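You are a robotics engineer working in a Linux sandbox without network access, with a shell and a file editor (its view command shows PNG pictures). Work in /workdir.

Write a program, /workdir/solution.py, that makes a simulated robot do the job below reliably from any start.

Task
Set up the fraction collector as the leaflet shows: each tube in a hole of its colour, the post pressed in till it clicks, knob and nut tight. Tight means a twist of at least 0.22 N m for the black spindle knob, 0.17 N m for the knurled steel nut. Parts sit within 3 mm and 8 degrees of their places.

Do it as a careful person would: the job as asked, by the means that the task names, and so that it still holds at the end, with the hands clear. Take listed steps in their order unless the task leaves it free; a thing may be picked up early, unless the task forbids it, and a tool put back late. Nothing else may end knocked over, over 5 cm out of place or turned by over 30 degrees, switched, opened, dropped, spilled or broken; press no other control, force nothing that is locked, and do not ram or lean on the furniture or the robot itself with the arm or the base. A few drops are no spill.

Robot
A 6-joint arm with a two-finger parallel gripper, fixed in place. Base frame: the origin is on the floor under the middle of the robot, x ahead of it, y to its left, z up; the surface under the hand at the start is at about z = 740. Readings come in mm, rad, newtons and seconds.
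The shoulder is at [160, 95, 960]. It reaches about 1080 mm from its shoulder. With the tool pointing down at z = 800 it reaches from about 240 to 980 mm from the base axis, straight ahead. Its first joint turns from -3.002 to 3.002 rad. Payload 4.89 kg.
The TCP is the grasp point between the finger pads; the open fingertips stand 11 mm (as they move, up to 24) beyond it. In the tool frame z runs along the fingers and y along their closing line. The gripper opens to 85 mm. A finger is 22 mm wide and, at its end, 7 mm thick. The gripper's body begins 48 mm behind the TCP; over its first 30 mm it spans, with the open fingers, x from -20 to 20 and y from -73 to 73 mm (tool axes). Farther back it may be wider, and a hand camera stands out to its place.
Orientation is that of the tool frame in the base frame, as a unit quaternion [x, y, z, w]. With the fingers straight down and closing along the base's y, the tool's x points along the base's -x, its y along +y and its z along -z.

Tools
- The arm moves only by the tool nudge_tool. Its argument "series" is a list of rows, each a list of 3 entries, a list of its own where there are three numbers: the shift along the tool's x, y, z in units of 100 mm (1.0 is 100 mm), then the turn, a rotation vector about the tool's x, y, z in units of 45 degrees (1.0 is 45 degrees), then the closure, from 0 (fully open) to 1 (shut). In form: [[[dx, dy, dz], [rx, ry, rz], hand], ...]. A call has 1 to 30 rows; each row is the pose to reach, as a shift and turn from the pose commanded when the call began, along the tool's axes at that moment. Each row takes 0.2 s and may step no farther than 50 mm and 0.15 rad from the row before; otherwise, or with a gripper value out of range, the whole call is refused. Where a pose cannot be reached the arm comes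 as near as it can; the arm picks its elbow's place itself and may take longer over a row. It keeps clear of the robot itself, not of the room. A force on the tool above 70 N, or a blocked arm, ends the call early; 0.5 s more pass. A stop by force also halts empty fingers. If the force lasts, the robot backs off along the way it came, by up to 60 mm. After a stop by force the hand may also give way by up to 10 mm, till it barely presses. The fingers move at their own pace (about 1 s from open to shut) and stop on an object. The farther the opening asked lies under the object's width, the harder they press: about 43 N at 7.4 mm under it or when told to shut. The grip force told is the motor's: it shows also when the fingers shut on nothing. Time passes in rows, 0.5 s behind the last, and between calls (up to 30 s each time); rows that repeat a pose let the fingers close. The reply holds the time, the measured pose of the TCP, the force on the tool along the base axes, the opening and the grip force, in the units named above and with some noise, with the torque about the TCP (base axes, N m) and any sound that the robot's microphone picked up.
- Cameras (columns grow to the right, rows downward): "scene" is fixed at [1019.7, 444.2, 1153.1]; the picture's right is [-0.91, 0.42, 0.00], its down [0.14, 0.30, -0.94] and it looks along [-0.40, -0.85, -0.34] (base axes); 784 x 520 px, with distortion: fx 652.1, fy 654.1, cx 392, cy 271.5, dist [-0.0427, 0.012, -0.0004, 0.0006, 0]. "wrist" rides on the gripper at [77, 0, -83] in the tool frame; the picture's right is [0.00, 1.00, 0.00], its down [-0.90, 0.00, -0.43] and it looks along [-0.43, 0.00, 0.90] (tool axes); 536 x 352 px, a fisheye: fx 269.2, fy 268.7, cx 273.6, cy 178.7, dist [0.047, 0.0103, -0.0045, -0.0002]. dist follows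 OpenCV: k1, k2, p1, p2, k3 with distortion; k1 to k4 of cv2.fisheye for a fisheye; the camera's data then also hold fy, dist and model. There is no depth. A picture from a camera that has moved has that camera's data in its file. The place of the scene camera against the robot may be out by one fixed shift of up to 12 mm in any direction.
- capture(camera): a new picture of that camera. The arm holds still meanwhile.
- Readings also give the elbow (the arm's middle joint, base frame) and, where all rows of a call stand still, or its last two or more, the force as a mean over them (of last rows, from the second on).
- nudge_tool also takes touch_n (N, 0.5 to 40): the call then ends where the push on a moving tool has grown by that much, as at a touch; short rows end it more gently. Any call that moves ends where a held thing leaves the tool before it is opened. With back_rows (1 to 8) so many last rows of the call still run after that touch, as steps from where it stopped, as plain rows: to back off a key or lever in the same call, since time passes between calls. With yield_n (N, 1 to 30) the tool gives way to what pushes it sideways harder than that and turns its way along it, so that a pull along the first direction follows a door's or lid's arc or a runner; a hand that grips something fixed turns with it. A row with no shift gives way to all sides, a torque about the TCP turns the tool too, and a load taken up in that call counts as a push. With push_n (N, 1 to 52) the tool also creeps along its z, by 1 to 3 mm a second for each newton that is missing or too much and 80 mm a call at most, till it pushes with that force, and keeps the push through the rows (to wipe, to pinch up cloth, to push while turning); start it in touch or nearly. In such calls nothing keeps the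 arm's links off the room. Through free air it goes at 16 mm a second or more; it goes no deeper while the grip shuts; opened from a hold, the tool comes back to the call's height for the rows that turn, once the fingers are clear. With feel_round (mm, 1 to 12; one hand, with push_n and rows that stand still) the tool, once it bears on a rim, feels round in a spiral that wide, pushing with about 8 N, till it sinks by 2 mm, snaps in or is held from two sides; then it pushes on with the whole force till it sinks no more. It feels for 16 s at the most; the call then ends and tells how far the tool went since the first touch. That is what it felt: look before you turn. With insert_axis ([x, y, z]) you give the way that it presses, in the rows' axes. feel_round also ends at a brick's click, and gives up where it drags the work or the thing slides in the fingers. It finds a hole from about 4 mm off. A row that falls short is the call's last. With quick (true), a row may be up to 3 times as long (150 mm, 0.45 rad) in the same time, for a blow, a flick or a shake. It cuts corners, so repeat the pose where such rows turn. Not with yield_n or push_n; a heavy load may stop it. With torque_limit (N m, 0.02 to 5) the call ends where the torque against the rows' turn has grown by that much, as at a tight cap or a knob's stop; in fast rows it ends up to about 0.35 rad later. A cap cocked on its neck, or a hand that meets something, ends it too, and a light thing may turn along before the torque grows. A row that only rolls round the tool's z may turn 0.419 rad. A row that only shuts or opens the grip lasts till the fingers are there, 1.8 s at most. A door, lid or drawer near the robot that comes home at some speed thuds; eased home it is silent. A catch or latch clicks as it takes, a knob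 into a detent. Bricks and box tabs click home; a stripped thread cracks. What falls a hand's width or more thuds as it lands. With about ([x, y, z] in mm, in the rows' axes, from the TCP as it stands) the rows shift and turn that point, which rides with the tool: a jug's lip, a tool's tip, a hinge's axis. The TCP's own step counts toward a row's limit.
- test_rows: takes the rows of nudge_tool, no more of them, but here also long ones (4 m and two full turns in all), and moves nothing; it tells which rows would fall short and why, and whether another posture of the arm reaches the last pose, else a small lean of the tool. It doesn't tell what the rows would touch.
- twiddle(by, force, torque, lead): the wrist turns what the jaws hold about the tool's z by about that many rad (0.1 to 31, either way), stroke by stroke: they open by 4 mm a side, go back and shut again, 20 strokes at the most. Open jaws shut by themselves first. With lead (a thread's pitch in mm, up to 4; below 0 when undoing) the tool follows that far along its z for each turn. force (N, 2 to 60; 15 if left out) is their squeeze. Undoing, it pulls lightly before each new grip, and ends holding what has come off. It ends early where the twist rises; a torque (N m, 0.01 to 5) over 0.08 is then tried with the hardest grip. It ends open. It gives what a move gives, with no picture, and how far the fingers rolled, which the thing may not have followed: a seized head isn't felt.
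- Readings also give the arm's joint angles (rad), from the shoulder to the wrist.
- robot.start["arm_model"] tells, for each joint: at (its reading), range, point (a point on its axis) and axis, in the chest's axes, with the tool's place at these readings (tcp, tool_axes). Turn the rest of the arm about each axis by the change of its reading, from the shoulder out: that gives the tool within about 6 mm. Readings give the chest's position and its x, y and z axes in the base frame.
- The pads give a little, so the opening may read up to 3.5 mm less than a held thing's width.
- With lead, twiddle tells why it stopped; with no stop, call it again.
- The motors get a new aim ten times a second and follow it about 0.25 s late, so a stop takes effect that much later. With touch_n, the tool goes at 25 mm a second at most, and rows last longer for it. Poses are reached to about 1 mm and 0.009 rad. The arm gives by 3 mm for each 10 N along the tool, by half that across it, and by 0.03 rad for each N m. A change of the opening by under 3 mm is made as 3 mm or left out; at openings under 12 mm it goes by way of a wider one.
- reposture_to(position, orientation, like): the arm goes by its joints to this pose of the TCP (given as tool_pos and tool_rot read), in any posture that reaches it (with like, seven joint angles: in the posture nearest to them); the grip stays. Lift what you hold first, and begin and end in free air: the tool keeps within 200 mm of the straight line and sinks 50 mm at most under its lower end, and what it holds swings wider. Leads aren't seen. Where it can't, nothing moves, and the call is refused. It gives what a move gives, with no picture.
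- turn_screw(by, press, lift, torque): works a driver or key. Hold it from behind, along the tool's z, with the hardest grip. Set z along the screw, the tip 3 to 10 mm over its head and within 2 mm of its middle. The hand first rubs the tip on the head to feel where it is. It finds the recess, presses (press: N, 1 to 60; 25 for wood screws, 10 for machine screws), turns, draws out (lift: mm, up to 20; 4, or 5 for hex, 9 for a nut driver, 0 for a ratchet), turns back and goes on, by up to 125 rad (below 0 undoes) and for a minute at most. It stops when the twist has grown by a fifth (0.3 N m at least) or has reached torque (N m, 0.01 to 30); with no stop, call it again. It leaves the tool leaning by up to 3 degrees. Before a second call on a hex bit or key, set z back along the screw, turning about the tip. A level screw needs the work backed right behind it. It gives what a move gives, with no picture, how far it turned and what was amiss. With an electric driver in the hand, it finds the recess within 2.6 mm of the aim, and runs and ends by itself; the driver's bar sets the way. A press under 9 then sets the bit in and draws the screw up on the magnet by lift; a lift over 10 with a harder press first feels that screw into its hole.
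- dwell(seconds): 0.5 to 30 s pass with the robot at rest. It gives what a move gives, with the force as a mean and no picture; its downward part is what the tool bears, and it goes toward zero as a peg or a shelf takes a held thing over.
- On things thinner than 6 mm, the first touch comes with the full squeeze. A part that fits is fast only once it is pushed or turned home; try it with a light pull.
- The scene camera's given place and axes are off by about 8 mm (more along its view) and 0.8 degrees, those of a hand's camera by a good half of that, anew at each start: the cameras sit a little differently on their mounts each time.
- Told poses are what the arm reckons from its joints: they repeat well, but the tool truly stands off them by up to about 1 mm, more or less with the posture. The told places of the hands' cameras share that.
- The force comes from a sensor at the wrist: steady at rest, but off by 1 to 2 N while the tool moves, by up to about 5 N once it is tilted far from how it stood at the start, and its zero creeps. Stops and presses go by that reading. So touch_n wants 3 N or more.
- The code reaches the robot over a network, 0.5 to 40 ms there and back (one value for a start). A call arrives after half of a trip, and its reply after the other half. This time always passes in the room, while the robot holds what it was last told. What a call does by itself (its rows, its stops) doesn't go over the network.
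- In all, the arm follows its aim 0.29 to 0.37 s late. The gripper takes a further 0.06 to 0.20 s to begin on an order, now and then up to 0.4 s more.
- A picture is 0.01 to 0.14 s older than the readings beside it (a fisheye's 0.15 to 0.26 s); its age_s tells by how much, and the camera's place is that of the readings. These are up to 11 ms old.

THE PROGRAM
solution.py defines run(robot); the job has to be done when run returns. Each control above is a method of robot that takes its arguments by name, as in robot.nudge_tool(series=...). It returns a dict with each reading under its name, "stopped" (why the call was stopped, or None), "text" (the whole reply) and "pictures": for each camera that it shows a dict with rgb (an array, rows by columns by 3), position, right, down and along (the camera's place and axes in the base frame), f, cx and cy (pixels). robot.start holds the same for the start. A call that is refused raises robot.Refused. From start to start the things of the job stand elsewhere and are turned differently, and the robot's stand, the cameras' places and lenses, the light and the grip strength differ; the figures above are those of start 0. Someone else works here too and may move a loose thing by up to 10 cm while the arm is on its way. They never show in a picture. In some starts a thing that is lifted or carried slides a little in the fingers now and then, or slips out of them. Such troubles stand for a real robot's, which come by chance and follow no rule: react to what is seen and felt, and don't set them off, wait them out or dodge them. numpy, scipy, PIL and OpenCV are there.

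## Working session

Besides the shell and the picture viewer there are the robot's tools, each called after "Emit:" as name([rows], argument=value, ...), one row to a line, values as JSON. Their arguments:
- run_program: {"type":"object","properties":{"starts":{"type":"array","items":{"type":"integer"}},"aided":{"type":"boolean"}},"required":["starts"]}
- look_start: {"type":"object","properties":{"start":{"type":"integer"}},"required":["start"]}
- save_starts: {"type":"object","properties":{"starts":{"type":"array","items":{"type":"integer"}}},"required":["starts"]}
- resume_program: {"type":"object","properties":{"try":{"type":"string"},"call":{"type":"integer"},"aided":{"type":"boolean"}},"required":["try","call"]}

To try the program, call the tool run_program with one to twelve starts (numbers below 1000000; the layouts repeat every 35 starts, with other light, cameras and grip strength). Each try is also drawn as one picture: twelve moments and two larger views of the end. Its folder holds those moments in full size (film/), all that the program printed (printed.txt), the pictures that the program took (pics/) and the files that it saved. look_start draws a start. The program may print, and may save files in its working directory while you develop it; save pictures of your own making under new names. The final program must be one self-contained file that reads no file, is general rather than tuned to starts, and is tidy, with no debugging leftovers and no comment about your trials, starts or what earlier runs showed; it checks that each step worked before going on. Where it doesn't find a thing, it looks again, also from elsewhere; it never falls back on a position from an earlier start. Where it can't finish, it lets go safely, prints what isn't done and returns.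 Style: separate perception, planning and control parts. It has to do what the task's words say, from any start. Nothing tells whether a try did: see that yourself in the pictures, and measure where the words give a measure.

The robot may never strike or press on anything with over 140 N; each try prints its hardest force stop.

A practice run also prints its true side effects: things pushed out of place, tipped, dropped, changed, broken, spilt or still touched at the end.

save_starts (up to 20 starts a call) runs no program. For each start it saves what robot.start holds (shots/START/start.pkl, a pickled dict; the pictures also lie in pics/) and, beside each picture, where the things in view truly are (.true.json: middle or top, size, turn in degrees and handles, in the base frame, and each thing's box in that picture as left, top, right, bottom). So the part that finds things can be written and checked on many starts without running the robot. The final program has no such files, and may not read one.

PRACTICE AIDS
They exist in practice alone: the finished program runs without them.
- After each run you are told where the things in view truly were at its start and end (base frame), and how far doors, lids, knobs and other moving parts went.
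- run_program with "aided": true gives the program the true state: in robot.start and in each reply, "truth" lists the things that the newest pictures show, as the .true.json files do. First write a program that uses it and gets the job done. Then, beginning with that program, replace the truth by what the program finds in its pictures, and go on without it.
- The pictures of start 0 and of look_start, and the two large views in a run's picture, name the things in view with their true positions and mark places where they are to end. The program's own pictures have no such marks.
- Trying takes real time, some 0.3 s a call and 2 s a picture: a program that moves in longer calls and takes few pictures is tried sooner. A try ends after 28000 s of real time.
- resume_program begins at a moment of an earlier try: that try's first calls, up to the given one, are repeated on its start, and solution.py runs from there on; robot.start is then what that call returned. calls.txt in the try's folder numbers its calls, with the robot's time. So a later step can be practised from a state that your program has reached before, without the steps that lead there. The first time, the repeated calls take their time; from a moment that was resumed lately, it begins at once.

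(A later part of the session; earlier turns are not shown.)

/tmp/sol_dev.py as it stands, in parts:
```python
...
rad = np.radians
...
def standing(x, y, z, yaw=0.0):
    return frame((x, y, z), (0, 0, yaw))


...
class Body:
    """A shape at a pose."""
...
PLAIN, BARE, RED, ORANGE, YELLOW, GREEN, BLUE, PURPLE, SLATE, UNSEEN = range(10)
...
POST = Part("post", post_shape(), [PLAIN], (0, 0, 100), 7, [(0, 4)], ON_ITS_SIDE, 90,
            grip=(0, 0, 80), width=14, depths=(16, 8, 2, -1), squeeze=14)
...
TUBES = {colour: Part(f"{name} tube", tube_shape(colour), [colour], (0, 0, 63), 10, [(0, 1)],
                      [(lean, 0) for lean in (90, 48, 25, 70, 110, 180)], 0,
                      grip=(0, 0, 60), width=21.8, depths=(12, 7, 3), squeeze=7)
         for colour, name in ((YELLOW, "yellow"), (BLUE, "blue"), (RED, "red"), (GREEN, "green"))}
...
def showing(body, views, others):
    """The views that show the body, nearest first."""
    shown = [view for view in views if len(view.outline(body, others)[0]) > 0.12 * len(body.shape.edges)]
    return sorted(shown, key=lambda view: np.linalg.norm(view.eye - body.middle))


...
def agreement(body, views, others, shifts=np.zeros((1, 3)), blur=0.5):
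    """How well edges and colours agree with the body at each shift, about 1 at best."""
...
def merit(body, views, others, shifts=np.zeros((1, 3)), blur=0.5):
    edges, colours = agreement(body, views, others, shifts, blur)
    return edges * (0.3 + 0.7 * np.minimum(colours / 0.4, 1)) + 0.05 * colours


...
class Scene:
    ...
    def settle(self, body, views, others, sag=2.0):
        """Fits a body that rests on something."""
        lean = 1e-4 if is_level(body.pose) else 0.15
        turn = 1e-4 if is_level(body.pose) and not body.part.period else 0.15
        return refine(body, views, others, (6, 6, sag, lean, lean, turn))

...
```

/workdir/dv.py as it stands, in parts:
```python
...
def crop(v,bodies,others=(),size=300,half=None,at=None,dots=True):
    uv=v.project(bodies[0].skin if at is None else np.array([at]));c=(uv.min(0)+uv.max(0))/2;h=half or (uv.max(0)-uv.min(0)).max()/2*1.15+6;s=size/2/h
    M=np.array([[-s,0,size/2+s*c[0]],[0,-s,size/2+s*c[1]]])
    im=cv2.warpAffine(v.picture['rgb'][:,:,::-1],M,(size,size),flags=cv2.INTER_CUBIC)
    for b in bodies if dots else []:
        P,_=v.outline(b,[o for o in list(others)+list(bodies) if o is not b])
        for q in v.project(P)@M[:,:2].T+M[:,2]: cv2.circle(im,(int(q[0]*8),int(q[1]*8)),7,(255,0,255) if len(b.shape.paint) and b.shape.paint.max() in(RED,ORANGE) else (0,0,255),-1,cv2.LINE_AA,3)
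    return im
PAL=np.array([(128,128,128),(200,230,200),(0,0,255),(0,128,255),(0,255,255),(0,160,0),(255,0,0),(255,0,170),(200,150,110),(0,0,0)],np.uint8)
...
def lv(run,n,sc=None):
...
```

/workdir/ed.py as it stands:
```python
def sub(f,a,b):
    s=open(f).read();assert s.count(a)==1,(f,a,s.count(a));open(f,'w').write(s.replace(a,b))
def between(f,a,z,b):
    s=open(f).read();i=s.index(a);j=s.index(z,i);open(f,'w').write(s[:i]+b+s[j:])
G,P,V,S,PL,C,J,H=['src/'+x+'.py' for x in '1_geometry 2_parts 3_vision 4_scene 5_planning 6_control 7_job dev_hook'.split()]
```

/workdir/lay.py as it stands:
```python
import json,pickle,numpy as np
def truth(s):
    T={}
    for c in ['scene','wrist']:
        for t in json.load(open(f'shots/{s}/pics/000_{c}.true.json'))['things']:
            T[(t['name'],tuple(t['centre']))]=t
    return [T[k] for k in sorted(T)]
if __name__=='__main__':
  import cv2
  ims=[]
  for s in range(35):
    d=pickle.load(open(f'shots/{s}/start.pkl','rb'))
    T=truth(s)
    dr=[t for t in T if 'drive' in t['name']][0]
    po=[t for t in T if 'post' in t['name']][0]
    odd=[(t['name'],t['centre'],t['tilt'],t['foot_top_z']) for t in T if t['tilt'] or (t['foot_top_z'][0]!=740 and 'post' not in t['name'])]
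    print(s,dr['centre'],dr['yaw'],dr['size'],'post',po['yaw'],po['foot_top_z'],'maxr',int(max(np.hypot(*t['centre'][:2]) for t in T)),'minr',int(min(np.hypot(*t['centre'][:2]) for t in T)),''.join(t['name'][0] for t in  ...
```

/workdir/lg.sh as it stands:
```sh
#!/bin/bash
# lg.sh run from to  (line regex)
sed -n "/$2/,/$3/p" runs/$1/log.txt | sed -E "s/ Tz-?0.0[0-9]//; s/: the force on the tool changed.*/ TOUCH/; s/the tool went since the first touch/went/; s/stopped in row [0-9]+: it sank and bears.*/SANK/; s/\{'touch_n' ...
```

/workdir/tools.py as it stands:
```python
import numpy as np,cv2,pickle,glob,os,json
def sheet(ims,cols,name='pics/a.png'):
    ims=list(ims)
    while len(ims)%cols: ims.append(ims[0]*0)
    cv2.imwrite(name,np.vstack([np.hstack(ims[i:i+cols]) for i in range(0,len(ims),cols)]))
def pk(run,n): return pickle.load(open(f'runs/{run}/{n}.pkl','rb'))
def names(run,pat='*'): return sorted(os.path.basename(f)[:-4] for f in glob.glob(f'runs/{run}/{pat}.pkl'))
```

Emit:
run_program(starts=[5,6,8,10,11,12,13,14,16,31])

```text
start 5: the program ran to its end; ended at 1126 s after 409 calls; force stops 0; side effects: none; picture: runs/019_start5/film.png
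truly, at the start (base frame, mm): collector drive middle [514.0, -556.0, 802.0], turned -135.0 degrees; silver turntable middle [605.0, -351.0, 758.0], turned -127.0 degrees; black tube disc middle [333.0, -679.0, 750.0], turned -155.0 degrees; red collection tube middle [485.0, -258.0, 775.0], turned 160.0 degrees; red collection tube middle [213.0, -561.0, 775.0], turned 120.0 degrees; green collection tube middle [551.0, -146.0, 775.0], turned -176.0 degrees; green collection tube middle [575.0, -664.0, 775.0], turned -52.0 degrees; green collection tube middle [796.0, -490.0, 775.0], turned 66.0 degrees; yellow collection tube middle [351.0, -927.0, 775.0], turned -91.0 degrees; blue collection tube middle [744.0, -373.0, 775.0], turned -28.0 degrees; blue collection tube middle [298.0, -437.0, 775.0], turned 67.0 degrees; orange drip arm middle [411.0, -474.0, 746.0], turned -143.0 degrees; purple drop counter middle [810.0, -333.0, 752.0], turned 110.0 degrees; steel drip cup middle [711.0, -182.0, 765.0], turned 70.0 degrees; black spindle knob middle [433.0, -379.0, 751.0], turned 56.0 degrees; square post middle [767.0, -321.0, 802.0], turned -135.0 degrees
truly, at the end (base frame, mm): collector drive middle [514.0, -556.0, 802.0], turned -135.0 degrees; silver turntable middle [531.0, -544.0, 814.0], turned -144.0 degrees; black tube disc middle [531.0, -544.0, 842.0], turned -135.0 degrees; red collection tube middle [572.0, -585.0, 835.0], turned 174.0 degrees; red collection tube middle [532.0, -603.0, 835.0], turned 143.0 degrees; green collection tube middle [531.0, -486.0, 835.0], turned -176.0 degrees; green collection tube middle [589.0, -543.0, 835.0], turned -75.0 degrees; green collection tube middle [572.0, -503.0, 835.0], turned 55.0 degrees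; yellow collection tube middle [489.0, -504.0, 835.0], turned -53.0 degrees; blue collection tube middle [490.0, -585.0, 835.0], turned -9.0 degrees; blue collection tube middle [473.0, -544.0, 835.0], turned 60.0 degrees; orange drip arm middle [510.0, -622.0, 890.0], turned -135.0 degrees; purple drop counter middle [530.0, -602.0, 898.0], turned 82.0 degrees; steel drip cup middle [530.0, -603.0, 915.0], turned 34.0 degrees; black spindle knob middle [531.0, -544.0, 863.0], turned 25.0 degrees; square post middle [489.0, -644.0, 848.0], turned -135.0 degrees
Trying again: the turntable is not seen in its place.
All is set up.

start 6: the program ran to its end; ended at 794 s after 276 calls; force stops 0; side effects: none; picture: runs/019_start6/film.png
truly, at the start (base frame, mm): collector drive middle [657.0, 70.0, 802.0], turned -90.0 degrees; silver turntable middle [603.0, 271.0, 758.0], turned -90.0 degrees; black tube disc middle [570.0, -213.0, 750.0], turned -84.0 degrees; red collection tube middle [492.0, 362.0, 775.0], turned 130.0 degrees; red collection tube middle [683.0, -231.0, 775.0], turned 20.0 degrees; green collection tube middle [445.0, 248.0, 775.0], turned 29.0 degrees; green collection tube middle [795.0, -65.0, 775.0], turned -30.0 degrees; green collection tube middle [717.0, 277.0, 775.0], turned 86.0 degrees; yellow collection tube middle [675.0, -341.0, 775.0], turned -139.0 degrees; blue collection tube middle [728.0, 431.0, 775.0], turned -161.0 degrees; blue collection tube middle [474.0, 17.0, 775.0], turned 36.0 degrees; orange drip arm middle [479.0, 118.0, 746.0], turned -6.0 degrees; purple drop counter middle [457.0, 448.0, 752.0], turned 117.0 degrees; steel drip cup middle [743.0, 496.0, 765.0], turned -26.0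 degrees; black spindle knob middle [380.0, 186.0, 751.0], turned -36.0 degrees; square post middle [667.0, 439.0, 802.0], turned -95.0 degrees
truly, at the end (base frame, mm): collector drive middle [656.0, 70.0, 802.0], turned -90.0 degrees; silver turntable middle [660.0, 90.0, 814.0], turned -107.0 degrees; black tube disc middle [660.0, 90.0, 842.0], turned -90.0 degrees; red collection tube middle [717.0, 90.0, 835.0], turned 124.0 degrees; red collection tube middle [701.0, 49.0, 835.0], turned 45.0 degrees; green collection tube middle [660.0, 148.0, 835.0], turned 10.0 degrees; green collection tube middle [620.0, 131.0, 835.0], turned 4.0 degrees; green collection tube middle [701.0, 131.0, 835.0], turned 30.0 degrees; yellow collection tube middle [602.0, 91.0, 835.0], turned -100.0 degrees; blue collection tube middle [660.0, 32.0, 835.0], turned 169.0 degrees; blue collection tube middle [619.0, 50.0, 835.0], turned 9.0 degrees; orange drip arm middle [479.0, 118.0, 746.0], turned -6.0 degrees; purple drop counter middle [457.0, 448.0, 752.0], turned 117.0 degrees; steel drip cup middle [743.0, 496.0, 765.0], turned -26.0 degrees; black spindle knob middle [660.0, 90.0, 863.0], turned 102.0 degrees; square post middle [667.0, 439.0, 802.0], turned -95.0 degrees
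Trying again: there is no room to take the post.
Trying again: there is no room to take the post.
Trying again: there is no room to take the post.
Trying again: there is no room to take the post.
Trying again: there is no room to take the post.
Stopped: the post could not be fitted.
Not done: post, drip arm, nut, drop counter, drip cup

start 8: the program ran to its end; ended at 756 s after 286 calls; force stops 0; side effects: none; picture: runs/019_start8/film.png
truly, at the start (base frame, mm): collector drive middle [514.0, -556.0, 802.0], turned -135.0 degrees; silver turntable middle [626.0, -388.0, 758.0], turned -135.0 degrees; black tube disc middle [234.0, -628.0, 750.0], turned -58.0 degrees; red collection tube middle [500.0, -286.0, 775.0], turned -81.0 degrees; red collection tube middle [448.0, -899.0, 775.0], turned 72.0 degrees; green collection tube middle [777.0, -481.0, 775.0], turned 108.0 degrees; green collection tube middle [393.0, -720.0, 775.0], turned -74.0 degrees; green collection tube middle [850.0, -371.0, 775.0], turned 142.0 degrees; yellow collection tube middle [299.0, -811.0, 775.0], turned -29.0 degrees; blue collection tube middle [882.0, -337.0, 775.0], turned 178.0 degrees; blue collection tube middle [479.0, -723.0, 779.0], turned -135.0 degrees; orange drip arm middle [310.0, -487.0, 746.0], turned -98.0 degrees; purple drop counter middle [830.0, -259.0, 752.0], turned 1.0 degrees; steel drip cup middle [406.0, -313.0, 765.0], turned -17.0 degrees; black spindle knob middle [411.0, -404.0, 751.0], turned 86.0 degrees; square post middle [699.0, -247.0, 802.0], turned -148.0 degrees
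truly, at the end (base frame, mm): collector drive middle [514.0, -556.0, 802.0], turned -135.0 degrees; silver turntable middle [530.0, -545.0, 814.0], turned -154.0 degrees; black tube disc middle [530.0, -544.0, 842.0], turned -139.0 degrees; red collection tube middle [500.0, -286.0, 775.0], turned -81.0 degrees; red collection tube middle [448.0, -899.0, 775.0], turned 72.0 degrees; green collection tube middle [777.0, -481.0, 775.0], turned 108.0 degrees; green collection tube middle [393.0, -720.0, 775.0], turned -74.0 degrees; green collection tube middle [850.0, -371.0, 775.0], turned 142.0 degrees; yellow collection tube middle [492.0, -500.0, 835.0], turned -5.0 degrees; blue collection tube middle [487.0, -582.0, 835.0], turned 111.0 degrees; blue collection tube middle [472.0, -541.0, 835.0], turned -143.0 degrees; orange drip arm middle [310.0, -487.0, 746.0], turned -98.0 degrees; purple drop counter middle [830.0, -259.0, 752.0], turned 1.0 degrees; steel drip cup middle [406.0, -313.0, 765.0], turned -17.0 degrees; black spindle knob middle [530.0, -544.0, 863.0], turned 44.0 degrees; square post middle [699.0, -247.0, 802.0], turned -148.0 degrees
Trying again: the blue tube is not seen in its place.
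Trying again: the blue tube is not seen in its place.
Trying again: the blue tube is not seen in its place.
Trying again: the blue tube is not seen in its place.
Trying again: the blue tube is not seen in its place.
Stopped: the blue tube could not be fitted.
Not done: blue tube, red tube, red tube, green tube, green tube, green tube, post, drip arm, nut, drop counter, drip cup

start 10: the program ran to its end; ended at 1153 s after 400 calls; force stops 0; side effects: none; picture: runs/019_start10/film.png
truly, at the start (base frame, mm): collector drive middle [657.0, 170.0, 802.0], turned -90.0 degrees; silver turntable middle [624.0, 383.0, 758.0], turned -86.0 degrees; black tube disc middle [447.0, 18.0, 750.0], turned -14.0 degrees; red collection tube middle [675.0, 15.0, 775.0], turned 63.0 degrees; red collection tube middle [501.0, -181.0, 775.0], turned -125.0 degrees; green collection tube middle [793.0, 517.0, 775.0], turned 152.0 degrees; green collection tube middle [670.0, -253.0, 775.0], turned 97.0 degrees; green collection tube middle [334.0, 233.0, 775.0], turned -157.0 degrees; yellow collection tube middle [797.0, -106.0, 775.0], turned -96.0 degrees; blue collection tube middle [385.0, 456.0, 775.0], turned -178.0 degrees; blue collection tube middle [907.0, -82.0, 775.0], turned 2.0 degrees; orange drip arm middle [419.0, 153.0, 746.0], turned 0.0 degrees; purple drop counter middle [500.0, 499.0, 752.0], turned 104.0 degrees; steel drip cup middle [712.0, 609.0, 765.0], turned -82.0 degrees; black spindle knob middle [462.0, 298.0, 751.0], turned 71.0 degrees; square post middle [676.0, 517.0, 802.0], turned -100.0 degrees
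truly, at the end (base frame, mm): collector drive middle [656.0, 170.0, 802.0], turned -90.0 degrees; silver turntable middle [660.0, 190.0, 814.0], turned -102.0 degrees; black tube disc middle [660.0, 190.0, 842.0], turned -90.0 degrees; red collection tube middle [701.0, 149.0, 835.0], turned 75.0 degrees; red collection tube middle [718.0, 190.0, 835.0], turned -72.0 degrees; green collection tube middle [701.0, 231.0, 835.0], turned 91.0 degrees; green collection tube middle [618.0, 231.0, 835.0], turned 142.0 degrees; green collection tube middle [660.0, 248.0, 835.0], turned -174.0 degrees; yellow collection tube middle [602.0, 190.0, 835.0], turned -69.0 degrees; blue collection tube middle [660.0, 132.0, 835.0], turned 140.0 degrees; blue collection tube middle [619.0, 149.0, 835.0], turned 20.0 degrees; orange drip arm middle [701.0, 120.0, 890.0], turned -90.0 degrees; purple drop counter middle [701.0, 149.0, 898.0], turned 68.0 degrees; steel drip cup middle [701.0, 149.0, 915.0], turned -112.0 degrees; black spindle knob middle [660.0, 190.0, 863.0], turned 27.0 degrees; square post middle [701.0, 90.0, 848.0], turned 180.0 degrees
All is set up.

start 11: the program ran to its end; ended at 1237 s after 422 calls; force stops 0; side effects: none; picture: runs/019_start11/film.png
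truly, at the start (base frame, mm): collector drive middle [486.0, 514.0, 802.0], turned -45.0 degrees; silver turntable middle [307.0, 622.0, 758.0], turned -49.0 degrees; black tube disc middle [603.0, 278.0, 750.0], turned -63.0 degrees; red collection tube middle [162.0, 433.0, 775.0], turned -24.0 degrees; red collection tube middle [651.0, 542.0, 775.0], turned 40.0 degrees; green collection tube middle [527.0, 638.0, 775.0], turned 72.0 degrees; green collection tube middle [806.0, 259.0, 775.0], turned 141.0 degrees; green collection tube middle [337.0, 370.0, 775.0], turned -90.0 degrees; yellow collection tube middle [895.0, 428.0, 775.0], turned 153.0 degrees; blue collection tube middle [417.0, 868.0, 775.0], turned 107.0 degrees; blue collection tube middle [825.0, 478.0, 775.0], turned 81.0 degrees; orange drip arm middle [445.0, 333.0, 746.0], turned 7.0 degrees; purple drop counter middle [167.0, 751.0, 752.0], turned 91.0 degrees; steel drip cup middle [104.0, 601.0, 765.0], turned 10.0 degrees; black spindle knob middle [293.0, 468.0, 751.0], turned 57.0 degrees; square post middle [258.0, 773.0, 802.0], turned -44.0 degrees
truly, at the end (base frame, mm): collector drive middle [485.0, 514.0, 802.0], turned -45.0 degrees; silver turntable middle [474.0, 530.0, 814.0], turned -70.0 degrees; black tube disc middle [474.0, 530.0, 842.0], turned -45.0 degrees; red collection tube middle [515.0, 571.0, 835.0], turned -34.0 degrees; red collection tube middle [532.0, 530.0, 835.0], turned 47.0 degrees; green collection tube middle [474.0, 588.0, 835.0], turned 27.0 degrees; green collection tube middle [416.0, 530.0, 835.0], turned -167.0 degrees; green collection tube middle [433.0, 571.0, 835.0], turned -85.0 degrees; yellow collection tube middle [432.0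, 490.0, 835.0], turned 149.0 degrees; blue collection tube middle [515.0, 489.0, 835.0], turned 90.0 degrees; blue collection tube middle [474.0, 472.0, 835.0], turned 112.0 degrees; orange drip arm middle [552.0, 510.0, 890.0], turned -45.0 degrees; purple drop counter middle [532.0, 531.0, 898.0], turned 88.0 degrees; steel drip cup middle [533.0, 531.0, 915.0], turned -27.0 degrees; black spindle knob middle [474.0, 530.0, 863.0], turned 11.0 degrees; square post middle [573.0, 488.0, 848.0], turned -45.0 degrees
All is set up.

start 12: the program ran to its end; ended at 1267 s after 450 calls; force stops 0; side effects: none; picture: runs/019_start12/film.png
truly, at the start (base frame, mm): collector drive middle [757.0, -230.0, 802.0], turned -90.0 degrees; silver turntable middle [713.0, -23.0, 758.0], turned -94.0 degrees; black tube disc middle [649.0, -452.0, 750.0], turned -93.0 degrees; red collection tube middle [534.0, 123.0, 775.0], turned -179.0 degrees; red collection tube middle [850.0, -618.0, 775.0], turned -49.0 degrees; green collection tube middle [940.0, 75.0, 775.0], turned 59.0 degrees; green collection tube middle [594.0, -158.0, 775.0], turned 74.0 degrees; green collection tube middle [567.0, -45.0, 775.0], turned -120.0 degrees; yellow collection tube middle [878.0, -220.0, 775.0], turned -76.0 degrees; blue collection tube middle [703.0, 217.0, 775.0], turned -132.0 degrees; blue collection tube middle [887.0, -147.0, 775.0], turned -20.0 degrees; orange drip arm middle [578.0, -279.0, 746.0], turned -141.0 degrees; purple drop counter middle [827.0, 159.0, 752.0], turned -143.0 degrees; steel drip cup middle [960.0, 157.0, 765.0], turned -54.0 degrees; black spindle knob middle [486.0, -170.0, 751.0], turned -112.0 degrees; square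 post middle [771.0, 117.0, 802.0], turned -91.0 degrees
truly, at the end (base frame, mm): collector drive middle [756.0, -230.0, 802.0], turned -90.0 degrees; silver turntable middle [760.0, -210.0, 814.0], turned -109.0 degrees; black tube disc middle [760.0, -210.0, 842.0], turned -90.0 degrees; red collection tube middle [800.0, -251.0, 835.0], turned 149.0 degrees; red collection tube middle [817.0, -210.0, 835.0], turned -102.0 degrees; green collection tube middle [719.0, -169.0, 835.0], turned 84.0 degrees; green collection tube middle [800.0, -170.0, 835.0], turned 64.0 degrees; green collection tube middle [760.0, -152.0, 835.0], turned -127.0 degrees; yellow collection tube middle [702.0, -211.0, 835.0], turned -80.0 degrees; blue collection tube middle [760.0, -269.0, 835.0], turned -172.0 degrees; blue collection tube middle [719.0, -251.0, 835.0], turned -31.0 degrees; orange drip arm middle [800.0, -280.0, 890.0], turned -89.0 degrees; purple drop counter middle [799.0, -251.0, 898.0], turned -173.0 degrees; steel drip cup middle [799.0, -251.0, 915.0], turned -83.0 degrees; black spindle knob middle [760.0, -210.0, 863.0], turned 63.0 degrees; square post middle [801.0, -310.0, 848.0], turned -89.0 degrees
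Trying again: the knob sat badly in the fingers.
All is set up.

start 13: the program ran to its end; ended at 1154 s after 409 calls; force stops 0; side effects: none; picture: runs/019_start13/film.png
truly, at the start (base frame, mm): collector drive middle [627.0, 301.0, 802.0], turned -45.0 degrees; silver turntable middle [454.0, 435.0, 758.0], turned -41.0 degrees; black tube disc middle [622.0, -14.0, 750.0], turned -150.0 degrees; red collection tube middle [340.0, 691.0, 775.0], turned 177.0 degrees; red collection tube middle [730.0, 382.0, 775.0], turned 81.0 degrees; green collection tube middle [618.0, 493.0, 775.0], turned 50.0 degrees; green collection tube middle [811.0, 151.0, 775.0], turned -148.0 degrees; green collection tube middle [577.0, 604.0, 775.0], turned 117.0 degrees; yellow collection tube middle [707.0, 159.0, 775.0], turned -177.0 degrees; blue collection tube middle [538.0, 675.0, 775.0], turned -28.0 degrees; blue collection tube middle [824.0, 2.0, 775.0], turned 44.0 degrees; orange drip arm middle [555.0, 134.0, 746.0], turned 78.0 degrees; purple drop counter middle [654.0, 455.0, 752.0], turned -18.0 degrees; steel drip cup middle [438.0, 221.0, 765.0], turned -131.0 degrees; black spindle knob middle [365.0, 350.0, 751.0], turned 4.0 degrees; square post middle [410.0, 614.0, 802.0], turned -40.0 degrees
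truly, at the end (base frame, mm): collector drive middle [627.0, 301.0, 802.0], turned -45.0 degrees; silver turntable middle [615.0, 318.0, 814.0], turned -58.0 degrees; black tube disc middle [615.0, 318.0, 842.0], turned -45.0 degrees; red collection tube middle [656.0, 359.0, 835.0], turned -175.0 degrees; red collection tube middle [673.0, 318.0, 835.0], turned 79.0 degrees; green collection tube middle [615.0, 376.0, 835.0], turned 27.0 degrees; green collection tube middle [558.0, 318.0, 835.0], turned -97.0 degrees; green collection tube middle [575.0, 360.0, 835.0], turned 107.0 degrees; yellow collection tube middle [574.0, 278.0, 835.0], turned -163.0 degrees; blue collection tube middle [655.0, 276.0, 835.0], turned -58.0 degrees; blue collection tube middle [615.0, 260.0, 835.0], turned 70.0 degrees; orange drip arm middle [693.0, 298.0, 890.0], turned -45.0 degrees; purple drop counter middle [673.0, 318.0, 898.0], turned -15.0 degrees; steel drip cup middle [674.0, 317.0, 915.0], turned -135.0 degrees; black spindle knob middle [615.0, 318.0, 863.0], turned -42.0 degrees; square post middle [715.0, 276.0, 848.0], turned -45.0 degrees
All is set up.

start 14: the program ran to its end; ended at 1090 s after 384 calls; force stops 0; side effects: none; picture: runs/019_start14/film.png
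truly, at the start (base frame, mm): collector drive middle [707.0, 170.0, 802.0], turned -90.0 degrees; silver turntable middle [677.0, 389.0, 758.0], turned -171.0 degrees; black tube disc middle [549.0, -92.0, 750.0], turned 101.0 degrees; red collection tube middle [847.0, 355.0, 775.0], turned 94.0 degrees; red collection tube middle [830.0, 106.0, 775.0], turned -170.0 degrees; green collection tube middle [872.0, 421.0, 775.0], turned 170.0 degrees; green collection tube middle [824.0, 180.0, 775.0], turned -174.0 degrees; green collection tube middle [407.0, 292.0, 775.0], turned 137.0 degrees; yellow collection tube middle [844.0, 32.0, 775.0], turned 32.0 degrees; blue collection tube middle [963.0, 423.0, 775.0], turned -49.0 degrees; blue collection tube middle [931.0, -202.0, 775.0], turned 77.0 degrees; orange drip arm middle [551.0, 53.0, 746.0], turned -142.0 degrees; purple drop counter middle [544.0, 332.0, 752.0], turned 61.0 degrees; steel drip cup middle [719.0, 580.0, 765.0], turned -17.0 degrees; black spindle knob middle [536.0, 142.0, 751.0], turned -168.0 degrees; square post middle [720.0, 515.0, 802.0], turned -90.0 degrees
truly, at the end (base frame, mm): collector drive middle [706.0, 170.0, 802.0], turned -90.0 degrees; silver turntable middle [710.0, 190.0, 814.0], turned 174.0 degrees; black tube disc middle [710.0, 190.0, 842.0], turned -90.0 degrees; red collection tube middle [768.0, 191.0, 835.0], turned 101.0 degrees; red collection tube middle [751.0, 149.0, 835.0], turned -166.0 degrees; green collection tube middle [710.0, 248.0, 835.0], turned 163.0 degrees; green collection tube middle [751.0, 231.0, 835.0], turned 146.0 degrees; green collection tube middle [669.0, 231.0, 835.0], turned 118.0 degrees; yellow collection tube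 middle [653.0, 190.0, 835.0], turned 48.0 degrees; blue collection tube middle [669.0, 149.0, 835.0], turned 46.0 degrees; blue collection tube middle [710.0, 132.0, 835.0], turned 101.0 degrees; orange drip arm middle [751.0, 120.0, 890.0], turned -90.0 degrees; purple drop counter middle [751.0, 149.0, 898.0], turned 39.0 degrees; steel drip cup middle [752.0, 149.0, 915.0], turned -46.0 degrees; black spindle knob middle [710.0, 190.0, 863.0], turned 153.0 degrees; square post middle [751.0, 90.0, 848.0], turned -90.0 degrees
All is set up.

start 16: the program ran to its end; ended at 1090 s after 382 calls; force stops 0; side effects: none; picture: runs/019_start16/film.png
truly, at the start (base frame, mm): collector drive middle [772.0, 21.0, 802.0], turned -90.0 degrees; silver turntable middle [754.0, 224.0, 758.0], turned -85.0 degrees; black tube disc middle [639.0, -254.0, 750.0], turned -177.0 degrees; red collection tube middle [944.0, 271.0, 775.0], turned 37.0 degrees; red collection tube middle [979.0, -291.0, 775.0], turned 145.0 degrees; green collection tube middle [965.0, 382.0, 775.0], turned -140.0 degrees; green collection tube middle [946.0, -41.0, 775.0], turned 161.0 degrees; green collection tube middle [900.0, 162.0, 779.0], turned -90.0 degrees; yellow collection tube middle [869.0, -357.0, 775.0], turned 77.0 degrees; blue collection tube middle [893.0, 391.0, 775.0], turned -34.0 degrees; blue collection tube middle [895.0, -135.0, 779.0], turned -92.0 degrees; orange drip arm middle [678.0, -126.0, 746.0], turned -16.0 degrees; purple drop counter middle [718.0, 436.0, 752.0], turned -52.0 degrees; steel drip cup middle [606.0, 80.0, 765.0], turned -164.0 degrees; black spindle knob middle [620.0, 247.0, 751.0], turned 43.0 degrees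; square post middle [818.0, 354.0, 802.0], turned -92.0 degrees
truly, at the end (base frame, mm): collector drive middle [772.0, 21.0, 802.0], turned -90.0 degrees; silver turntable middle [776.0, 41.0, 814.0], turned -101.0 degrees; black tube disc middle [776.0, 41.0, 842.0], turned -91.0 degrees; red collection tube middle [816.0, -1.0, 835.0], turned 20.0 degrees; red collection tube middle [834.0, 40.0, 835.0], turned 62.0 degrees; green collection tube middle [735.0, 83.0, 835.0], turned -141.0 degrees; green collection tube middle [776.0, 99.0, 835.0], turned 171.0 degrees; green collection tube middle [817.0, 82.0, 835.0], turned -125.0 degrees; yellow collection tube middle [718.0, 42.0, 835.0], turned 106.0 degrees; blue collection tube middle [776.0, -16.0, 835.0], turned -60.0 degrees; blue collection tube middle [734.0, 1.0, 835.0], turned -111.0 degrees; orange drip arm middle [816.0, -29.0, 890.0], turned -90.0 degrees; purple drop counter middle [816.0, 0.0, 898.0], turned -84.0 degrees; steel drip cup middle [816.0, 1.0, 915.0], turned -172.0 degrees; black spindle knob middle [776.0, 41.0, 863.0], turned -9.0 degrees; square post middle [816.0, -59.0, 848.0], turned -90.0 degrees
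All is set up.

start 31: the program ran to its end; ended at 1178 s after 415 calls; force stops 0; side effects: none; picture: runs/019_start31/film.png
truly, at the start (base frame, mm): collector drive middle [704.0, -235.0, 802.0], turned -178.0 degrees; silver turntable middle [528.0, -19.0, 758.0], turned -179.0 degrees; black tube disc middle [529.0, -529.0, 750.0], turned -161.0 degrees; red collection tube middle [975.0, 29.0, 775.0], turned 62.0 degrees; red collection tube middle [750.0, -476.0, 779.0], turned -90.0 degrees; green collection tube middle [673.0, -70.0, 775.0], turned -74.0 degrees; green collection tube middle [692.0, -641.0, 775.0], turned 103.0 degrees; green collection tube middle [861.0, 98.0, 775.0], turned -115.0 degrees; yellow collection tube middle [633.0, -391.0, 775.0], turned -77.0 degrees; blue collection tube middle [617.0, 93.0, 775.0], turned 161.0 degrees; blue collection tube middle [870.0, -491.0, 775.0], turned -143.0 degrees; orange drip arm middle [450.0, -199.0, 746.0], turned -72.0 degrees; purple drop counter middle [528.0, -141.0, 752.0], turned 97.0 degrees; steel drip cup middle [622.0, 155.0, 765.0], turned 48.0 degrees; black spindle knob middle [547.0, -239.0, 751.0], turned 116.0 degrees; square post middle [535.0, 101.0, 802.0], turned -108.0 degrees
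truly, at the end (base frame, mm): collector drive middle [704.0, -235.0, 802.0], turned -178.0 degrees; silver turntable middle [724.0, -238.0, 814.0], turned 164.0 degrees; black tube disc middle [724.0, -238.0, 842.0], turned -178.0 degrees; red collection tube middle [725.0, -296.0, 835.0], turned 98.0 degrees; red collection tube middle [684.0, -280.0, 835.0], turned -80.0 degrees; green collection tube middle [766.0, -278.0, 835.0], turned -90.0 degrees; green collection tube middle [782.0, -236.0, 835.0], turned 176.0 degrees; green collection tube middle [764.0, -196.0, 835.0], turned -153.0 degrees; yellow collection tube middle [722.0, -180.0, 835.0], turned -58.0 degrees; blue collection tube middle [682.0, -198.0, 835.0], turned 135.0 degrees; blue collection tube middle [666.0, -239.0, 835.0], turned -88.0 degrees; orange drip arm middle [656.0, -281.0, 890.0], turned -178.0 degrees; purple drop counter middle [684.0, -280.0, 898.0], turned 88.0 degrees; steel drip cup middle [683.0, -280.0, 915.0], turned 8.0 degrees; black spindle knob middle [724.0, -238.0, 863.0], turned 80.0 degrees; square post middle [625.0, -282.0, 848.0], turned -88.0 degrees
All is set up.
```

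```bash
cd /workdir; N=14 python sm.py 019 | cut -c1-220
```

```text
## 019_start10 t1153 views 118 feel: turntable,tube disc,blue,blue | low: 
   survey@10: search post(677.0,517.4,5.6 y73.6) 0.39 8s
   knob@34: inserted True err [-0.2  0.4  8.5] aside 4.8
   nut@98: set_down 0.0
   nut@105: inserted True err [-0.1 -0.1  6. ] aside 3.4
## 019_start11 t1237 views 117 feel: blue,post | low: 0.03 turntable@17
   turntable@17: search turntable(259.3,568.1,-1.0 y-0.0) 0.83 0s
   knob@36: inserted True err [0.7 0.5 7.5] aside 5.3
   nut@104: inserted True err [-0.4 -0.   9.2] aside 5.3
## 019_start12 t1267 views 126 feel: turntable,tube disc,red,post,post,post | low: 0.36 drip arm@118
   survey@10: search red tube None  20s
   survey@10: search post(771.3,117.1,4.6 y1.1) 0.37 8s
   knob@32: held 0.51 d [-3.   0.8  3.6] a0.0
   knob@32: set_down 0.0
   knob@33: the knob sat badly in the fingers
   knob@38: inserted True err [ 0.  -0.5 11. ] aside 6.7
   red@66: search red tube None  3s
   red@71: search red tube(849.1,-619.2,0.9 y0.0) 0.45 1s
   nut@113: inserted True err [-0.   0.4  5.6] aside 3.1
## 019_start13 t1154 views 115 feel: turntable,tube disc,green,green,post,arm,counter | low: 
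   survey@10: search post(410.2,613.6,5.3 y49.9) 0.39 7s
   knob@34: inserted True err [0.4 0.7 7.2] aside 4.7
   arm@92: held 0.82 d [-2.1 -0.4  0. ] a0.8
   arm@93: held 0.85 d [-2.4 -0.6  0. ] a1.4
   arm@94: held 0.82 d [-2.6  0.1  0. ] a0.6
   arm@95: held 0.74 d [-3.1 -0.5 -0.5] a3.8
   nut@102: inserted True err [-0.   0.4  4.5] aside 2.7
## 019_start14 t1090 views 114 feel:  | low: 
   tube disc@28: held 0.87 d [2.1 0.1 0. ] a0.1
   knob@34: inserted True err [ 0.3 -0.1  7.5] aside 5.0
   nut@101: inserted True err [0.5 0.1 4.6] aside 3.3
## 019_start16 t1090 views 115 feel: turntable,post | low: 
   survey@10: search post(818.5,356.3,5.3 y3.5) 0.39 8s
   knob@34: inserted True err [0.4 0.1 7.7] aside 5.0
   red@63: held 0.57 d [ 3.   0.7 -4.1] a0.1
   arm@94: held 0.86 d [2.3 0.9 1.2] a3.8
   arm@95: held 0.84 d [2.8 1.  1.4] a4.3
   nut@102: inserted True err [-0.2  0.7  5.4] aside 3.1
## 019_start31 t1178 views 127 feel: turntable,tube disc,red,post | low: 
   survey@10: search green tube None  22s
   survey@10: search post(535.0,100.2,4.1 y65.7) 0.38 7s
   knob@34: inserted True err [ 0.4 -0.   7.8] aside 5.0
   yellow@40: held 0.31 d [ 0.4 -1.   0. ] a0.0
   red@64: held 0.29 d [ 0.6  0.8 -0. ] a0.0
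   green@80: search green tube None  3s
   green@85: search green tube None  10s
   green@89: search green tube(861.7,96.0,-1.6 y0.0) 0.38 7s
   nut@114: inserted True err [-0.3  0.1  6. ] aside 3.3
## 019_start5 t1126 views 123 feel: turntable,tube disc,yellow,green,arm | low: 0.36 drip arm@115
   turntable@23: the turntable is not seen in its place
   knob@42: inserted True err [ 0.2 -0.2  7. ] aside 4.5
   arm@97: slack -2.1
   arm@99: slack -1.1
   arm@103: held 0.79 d [-0.5 -0.6  0.1] a4.2
   nut@110: inserted True err [-0.4  0.3  5.9] aside 3.1
## 019_start6 t794 views 83 feel: turntable,red | low: 
   survey@10: search green tube(715.9,276.0,0.7 y-0.0) 0.35 27s
   survey@10: search post(554.0,618.1,7.2 y89.2 l90) 0.41 7s
   knob@34: inserted True err [-0.4 -0.4 10.3] aside 6.0
   post@83: there is no room to take the post
   post@83: there is no room to take the post
   post@83: there is no room to take the post
   post@83: there is no room to take the post
   post@83: there is no room to take the post
   post@83: the post could not be fitted
## 019_start8 t756 views 85 feel: tube disc,blue,blue,blue,blue,blue,blue,blue | low: 
   survey@4: search tube disc None  14s
   survey@10: search green tube(776.6,-479.9,2.3 y-0.0) 0.37 29s
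   knob@34: inserted True err [-0.   0.6  8.7] aside 4.8
   blue@52: inserted True err [-2.3  2.6  0.5] aside 2.7
   blue@54: the blue tube is not seen in its place
   blue@59: inserted True err [-2.7  2.9  0.6] aside 3.0
   blue@61: the blue tube is not seen in its place
   blue@66: inserted True err [-2.7  2.6  0.3] aside 3.0
   blue@68: the blue tube is not seen in its place
   blue@73: inserted True err [-2.4  3.1  0.6] aside 2.9
   blue@75: the blue tube is not seen in its place
   blue@80: inserted False err [-3.1  4.9  2. ] aside 4.1
   blue@83: inserted True err [-2.6  3.9  1.3] aside 3.3
   blue@85: the blue tube is not seen in its place
```

```bash
cd /workdir && grep -n "confirm.*tube disc\|STEP\|confirm.*blue" runs/019_start8/log.txt | cut -c1-130 | head -32; ./lg.sh 019_start5 "insert seat" "TROUBLE" | head -16
```

```text
52: confirm [14, 15] 0.70 tube disc(233.8,-627.9,0.5 y-57.8) d [ 0.1 -1.3  0.6]
54:== STEP turntable call 30
88:== STEP tube disc call 52
94: confirm [23, 24] 0.79 tube disc(234.2,-627.0,-0.3 y-57.7) d [ 0.1 -0.1  0. ]
121: confirm [29] 0.79 tube disc(530.6,-543.4,91.4 y-138.8) d [ 0.4  0.8 -0.8]
122:== STEP knob call 74
141: confirm [33, 32] 0.74 tube disc(530.1,-543.5,92.0 y-139.1) d [-0.1  0.8 -0.2]
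183:== STEP yellow tube call 123
201: confirm [39, 38] 0.52 tube disc(531.1,-541.2,92.6 y-137.1) d [1.  3.1 0.3]
213:== STEP blue tube call 142
219: confirm [42, 43] 0.68 blue tube(479.1,-721.5,4.5 y0.0) d [-0.3  0.1  0.2]
231: confirm [45, 44] 0.80 tube disc(530.1,-543.6,92.0 y-139.2) d [-0.   0.7 -0.2]
243: confirm [47] 0.71 blue tube(471.9,-540.3,59.2 y-135.1) d [-0.4 -1.  -0.9]
244:== STEP blue tube call 162
250: confirm [48, 49] 0.77 blue tube(882.6,-336.8,-0.2 y-0.0) d [0.4 0.  0.6]
262: confirm [51, 50] 0.47 tube disc(531.3,-545.2,91.4 y-137.1) d [ 1.2 -0.9 -0.8]
274: confirm [53] 0.73 blue tube(486.1,-583.0,58.1 y-135.1) d [-2.7  1.7 -1.3]
277: confirm [53, 54] 0.70 blue tube(485.4,-582.1,60.2 y-135.1) d [-3.5  2.6  0.8]
284: confirm [55, 56] 0.71 blue tube(485.2,-582.2,60.2 y-135.1) d [-0.1 -0.1 -0. ]
296: confirm [58, 57] 0.49 tube disc(531.0,-545.2,91.6 y-137.5) d [ 0.8 -0.9 -0.7]
308: confirm [60] 0.72 blue tube(486.2,-582.5,58.5 y-135.1) d [-2.   1.9 -1.1]
311: confirm [60, 61] 0.71 blue tube(485.2,-581.6,60.4 y-135.1) d [-3.1  2.8  0.9]
318: confirm [62, 63] 0.71 blue tube(485.4,-581.6,60.1 y-135.1) d [ 0.2  0.1 -0.3]
330: confirm [65, 64] 0.45 tube disc(531.4,-545.5,91.7 y-136.9) d [ 1.2 -1.3 -0.5]
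342: confirm [67] 0.72 blue tube(486.7,-582.2,58.7 y-135.1) d [-2.4  3.  -1. ]
345: confirm [67, 68] 0.71 blue tube(486.5,-581.8,59.8 y-135.1) d [-2.6  3.4  0.1]
352: confirm [69, 70] 0.71 blue tube(486.4,-581.6,59.9 y-135.1) d [-0.   0.2  0.1]
364: confirm [72, 71] 0.45 tube disc(531.5,-545.5,91.6 y-136.9) d [ 1.4 -1.2 -0.7]
376: confirm [74] 0.73 blue tube(486.9,-582.4,58.6 y-135.1) d [-2.4  2.8 -1. ]
379: confirm [74, 75] 0.72 blue tube(486.4,-581.9,59.5 y-135.1) d [-2.8  3.2 -0.1]
386: confirm [76, 77] 0.74 blue tube(486.4,-581.7,59.7 y-135.1) d [-0.   0.2  0.2]
398: confirm [79, 78] 0.45 tube disc(531.4,-545.6,91.5 y-137.0) d [ 1.3 -1.3 -0.7]
 insert seat 529.9,-546.2,92.2 h-49 t0.2
 .46 n3 530.4,-546.0,165.0 h-49 t0.6 F[-0.1 -0.1 -2.1] w32.1/38
 .47 T5 n30 531.0,-545.6,139.4 h-49 t0.6 F[ 1.3 -0.7 -2.8] w32.1/38 stopped in row 11 TOUCH
 .48 FEEL n5 531.9,-546.2,93.9 h-49 t-0.1 F[ 3. -0.2 1.7] w31.5/39 went: [1.0, -0.7, -0.2] SANK
 .49 n3 531.9,-546.2,93.9 h-49 t-0.1 F[-0.9 -0.5 -0.1] w31.5/38
 held 0.49 d [-0.1 0.3 0. ] a0.0
 view 21 531.9,-546.2,93.9 h-49 t-0.1
 inserted True err [ 1.8 -0. 1.6] aside 2.3
 .51 n3 531.9,-546.2,93.9 h-49 t-0.1 F[-0.7 -0.1 0.2] w38.4/0
 .52 n5 531.6,-545.9,128.6 h-49 t-0.1 F[-0.5 0.2 0.3] w38.4/0
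 view 22 531.6,-545.9,128.6 h-49 t-0.1
 confirm [22] 0.61 turntable(531.5,-545.1,54.8 y-135.0) d [1.9 0.2 1.9]
 .54 n10 460.2,-691.3,144.6 h-49 t-0.1 F[-0.1 -0.2 0.1] w38.4/0
 view 23 460.2,-691.3,144.6 h-49 t-0.1
 confirm [22, 23] 0.58 turntable(531.6,-544.5,55.5 y-135.0) d [2. 0.7 2.6]
!! TROUBLE the turntable is not seen in its place
```

```bash
cd /workdir && export OMP_NUM_THREADS=1 && cat > t20.py <<'E'
from dv import *
ims=[]
for s in (6,10,12):
    r=f'019_start{s}';sc=lv(r,16)[1];V=[lv(r,n,sc)[0] for n in range(1,11)]
    t=[t for t in truth(s) if 'post' in t['name']][0];b=Body(POST.shape,standing(*t['centre'][:2],744,rad(t['yaw'])),POST)
    ot=[o for o in sc.bodies if o.part is not POST];W=showing(b,V,ot)[:6];b=sc.settle(b,W,ot)
    print(s,[v.n for v in W],agreement(b,W,ot),[round(merit(b,[v],ot)[0],2) for v in W])
    ims+=[crop(v,[b],size=260,dots=k==0,half=48) for v,k in zip([W[0]]+W[:4],range(5))]
sheet(ims,5)
E
python t20.py
```

```text
6 [6, 5, 8, 3, 4, 2] (array([0.293]), array([0.687])) [np.float64(0.31), np.float64(0.36), np.float64(0.34), np.float64(0.25), np.float64(0.18), np.float64(0.1)]
10 [6, 5, 8, 3, 4, 2] (array([0.356]), array([0.904])) [np.float64(0.4), np.float64(0.36), np.float64(0.32), np.float64(0.08), np.float64(0.09), np.float64(0.05)]
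12 [6, 5, 7, 8, 4, 2] (array([0.342]), array([0.56])) [np.float64(0.35), np.float64(0.26), np.float64(0.09), np.float64(0.4), np.float64(0.11), np.float64(0.15)]
```

View /workdir/pics/a.png

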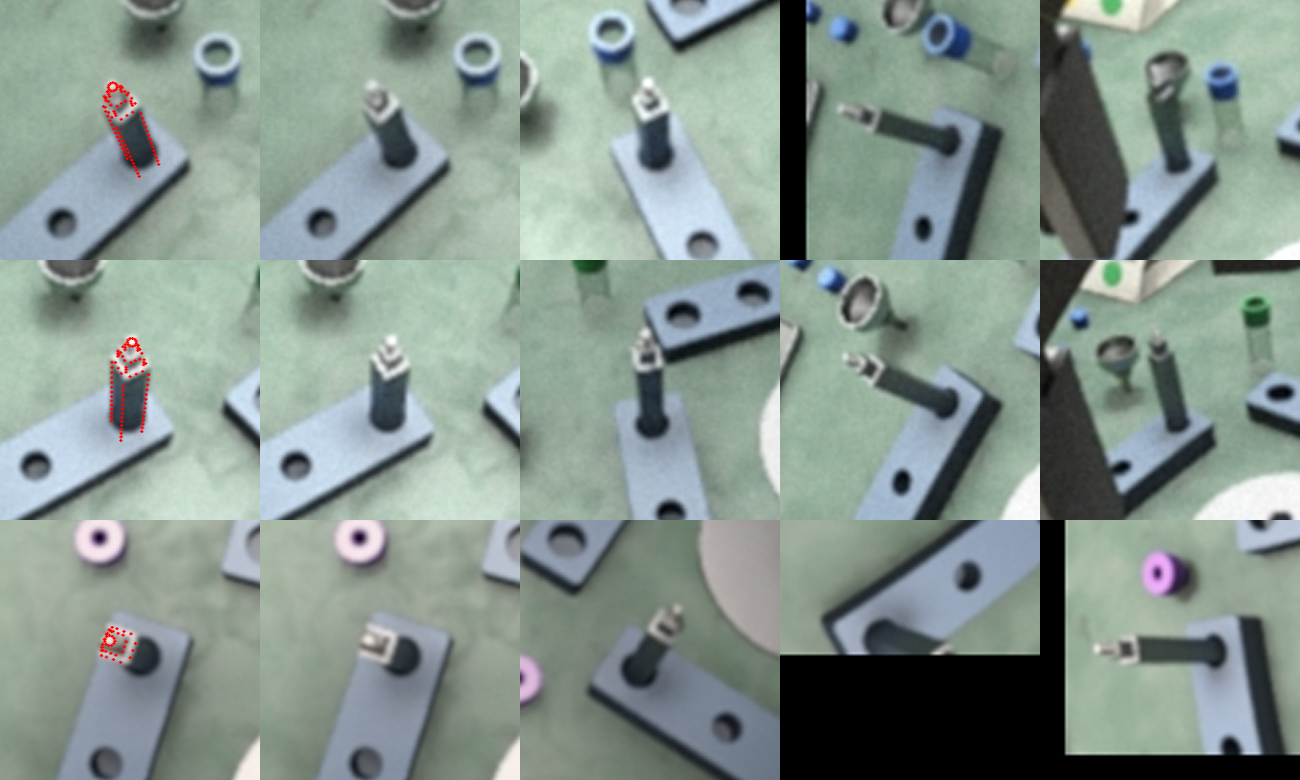

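```bash
cd /workdir && export OMP_NUM_THREADS=1 && cat > t20.py <<'E'
from dv import *
ims=[]
for s,col,xy in ((31,GREEN,(861,98)),(12,RED,(850,-618)),(8,GREEN,(777,-481)),(6,GREEN,(717,277))):
    r=f'019_start{s}';sc=lv(r,16)[1];V=[lv(r,n,sc)[0] for n in range(1,11)]
    b=Body(TUBES[col].shape,standing(*xy,740),TUBES[col])
    ot=[o for o in sc.bodies if np.linalg.norm(o.origin-b.origin)>10];W=showing(b,V,ot)[:6]
    if not W: print(s,'none');continue
    b=sc.settle(b,W,ot)
    print(s,[v.n for v in W],agreement(b,W,ot),[float(round(merit(b,[v],ot)[0],2)) for v in W])
    for v in (W*3)[:3]:
        ims.append(crop(v,[b],size=200,dots=False,half=30));w=copy.copy(v);w.picture=dict(v.picture,rgb=PAL[v.colours][...,::-1]);ims.append(crop(w,[b],size=200,dots=False,half=30))
sheet(ims,6)
E
python t20.py
```

```text
31 [6, 5, 8, 3, 2, 10] (array([0.399]), array([0.331])) [0.12, 0.3, 0.43, 0.33, 0.06, 0.02]
12 [9, 8] (array([0.455]), array([0.75])) [0.46, 0.46]
8 [7, 6, 8, 5, 10, 3] (array([0.478]), array([0.298])) [0.14, 0.29, 0.44, 0.42, 0.4, 0.04]
6 [7, 6, 8, 5, 3, 10] (array([0.421]), array([0.269])) [0.17, 0.11, 0.21, 0.39, 0.23, 0.44]
```

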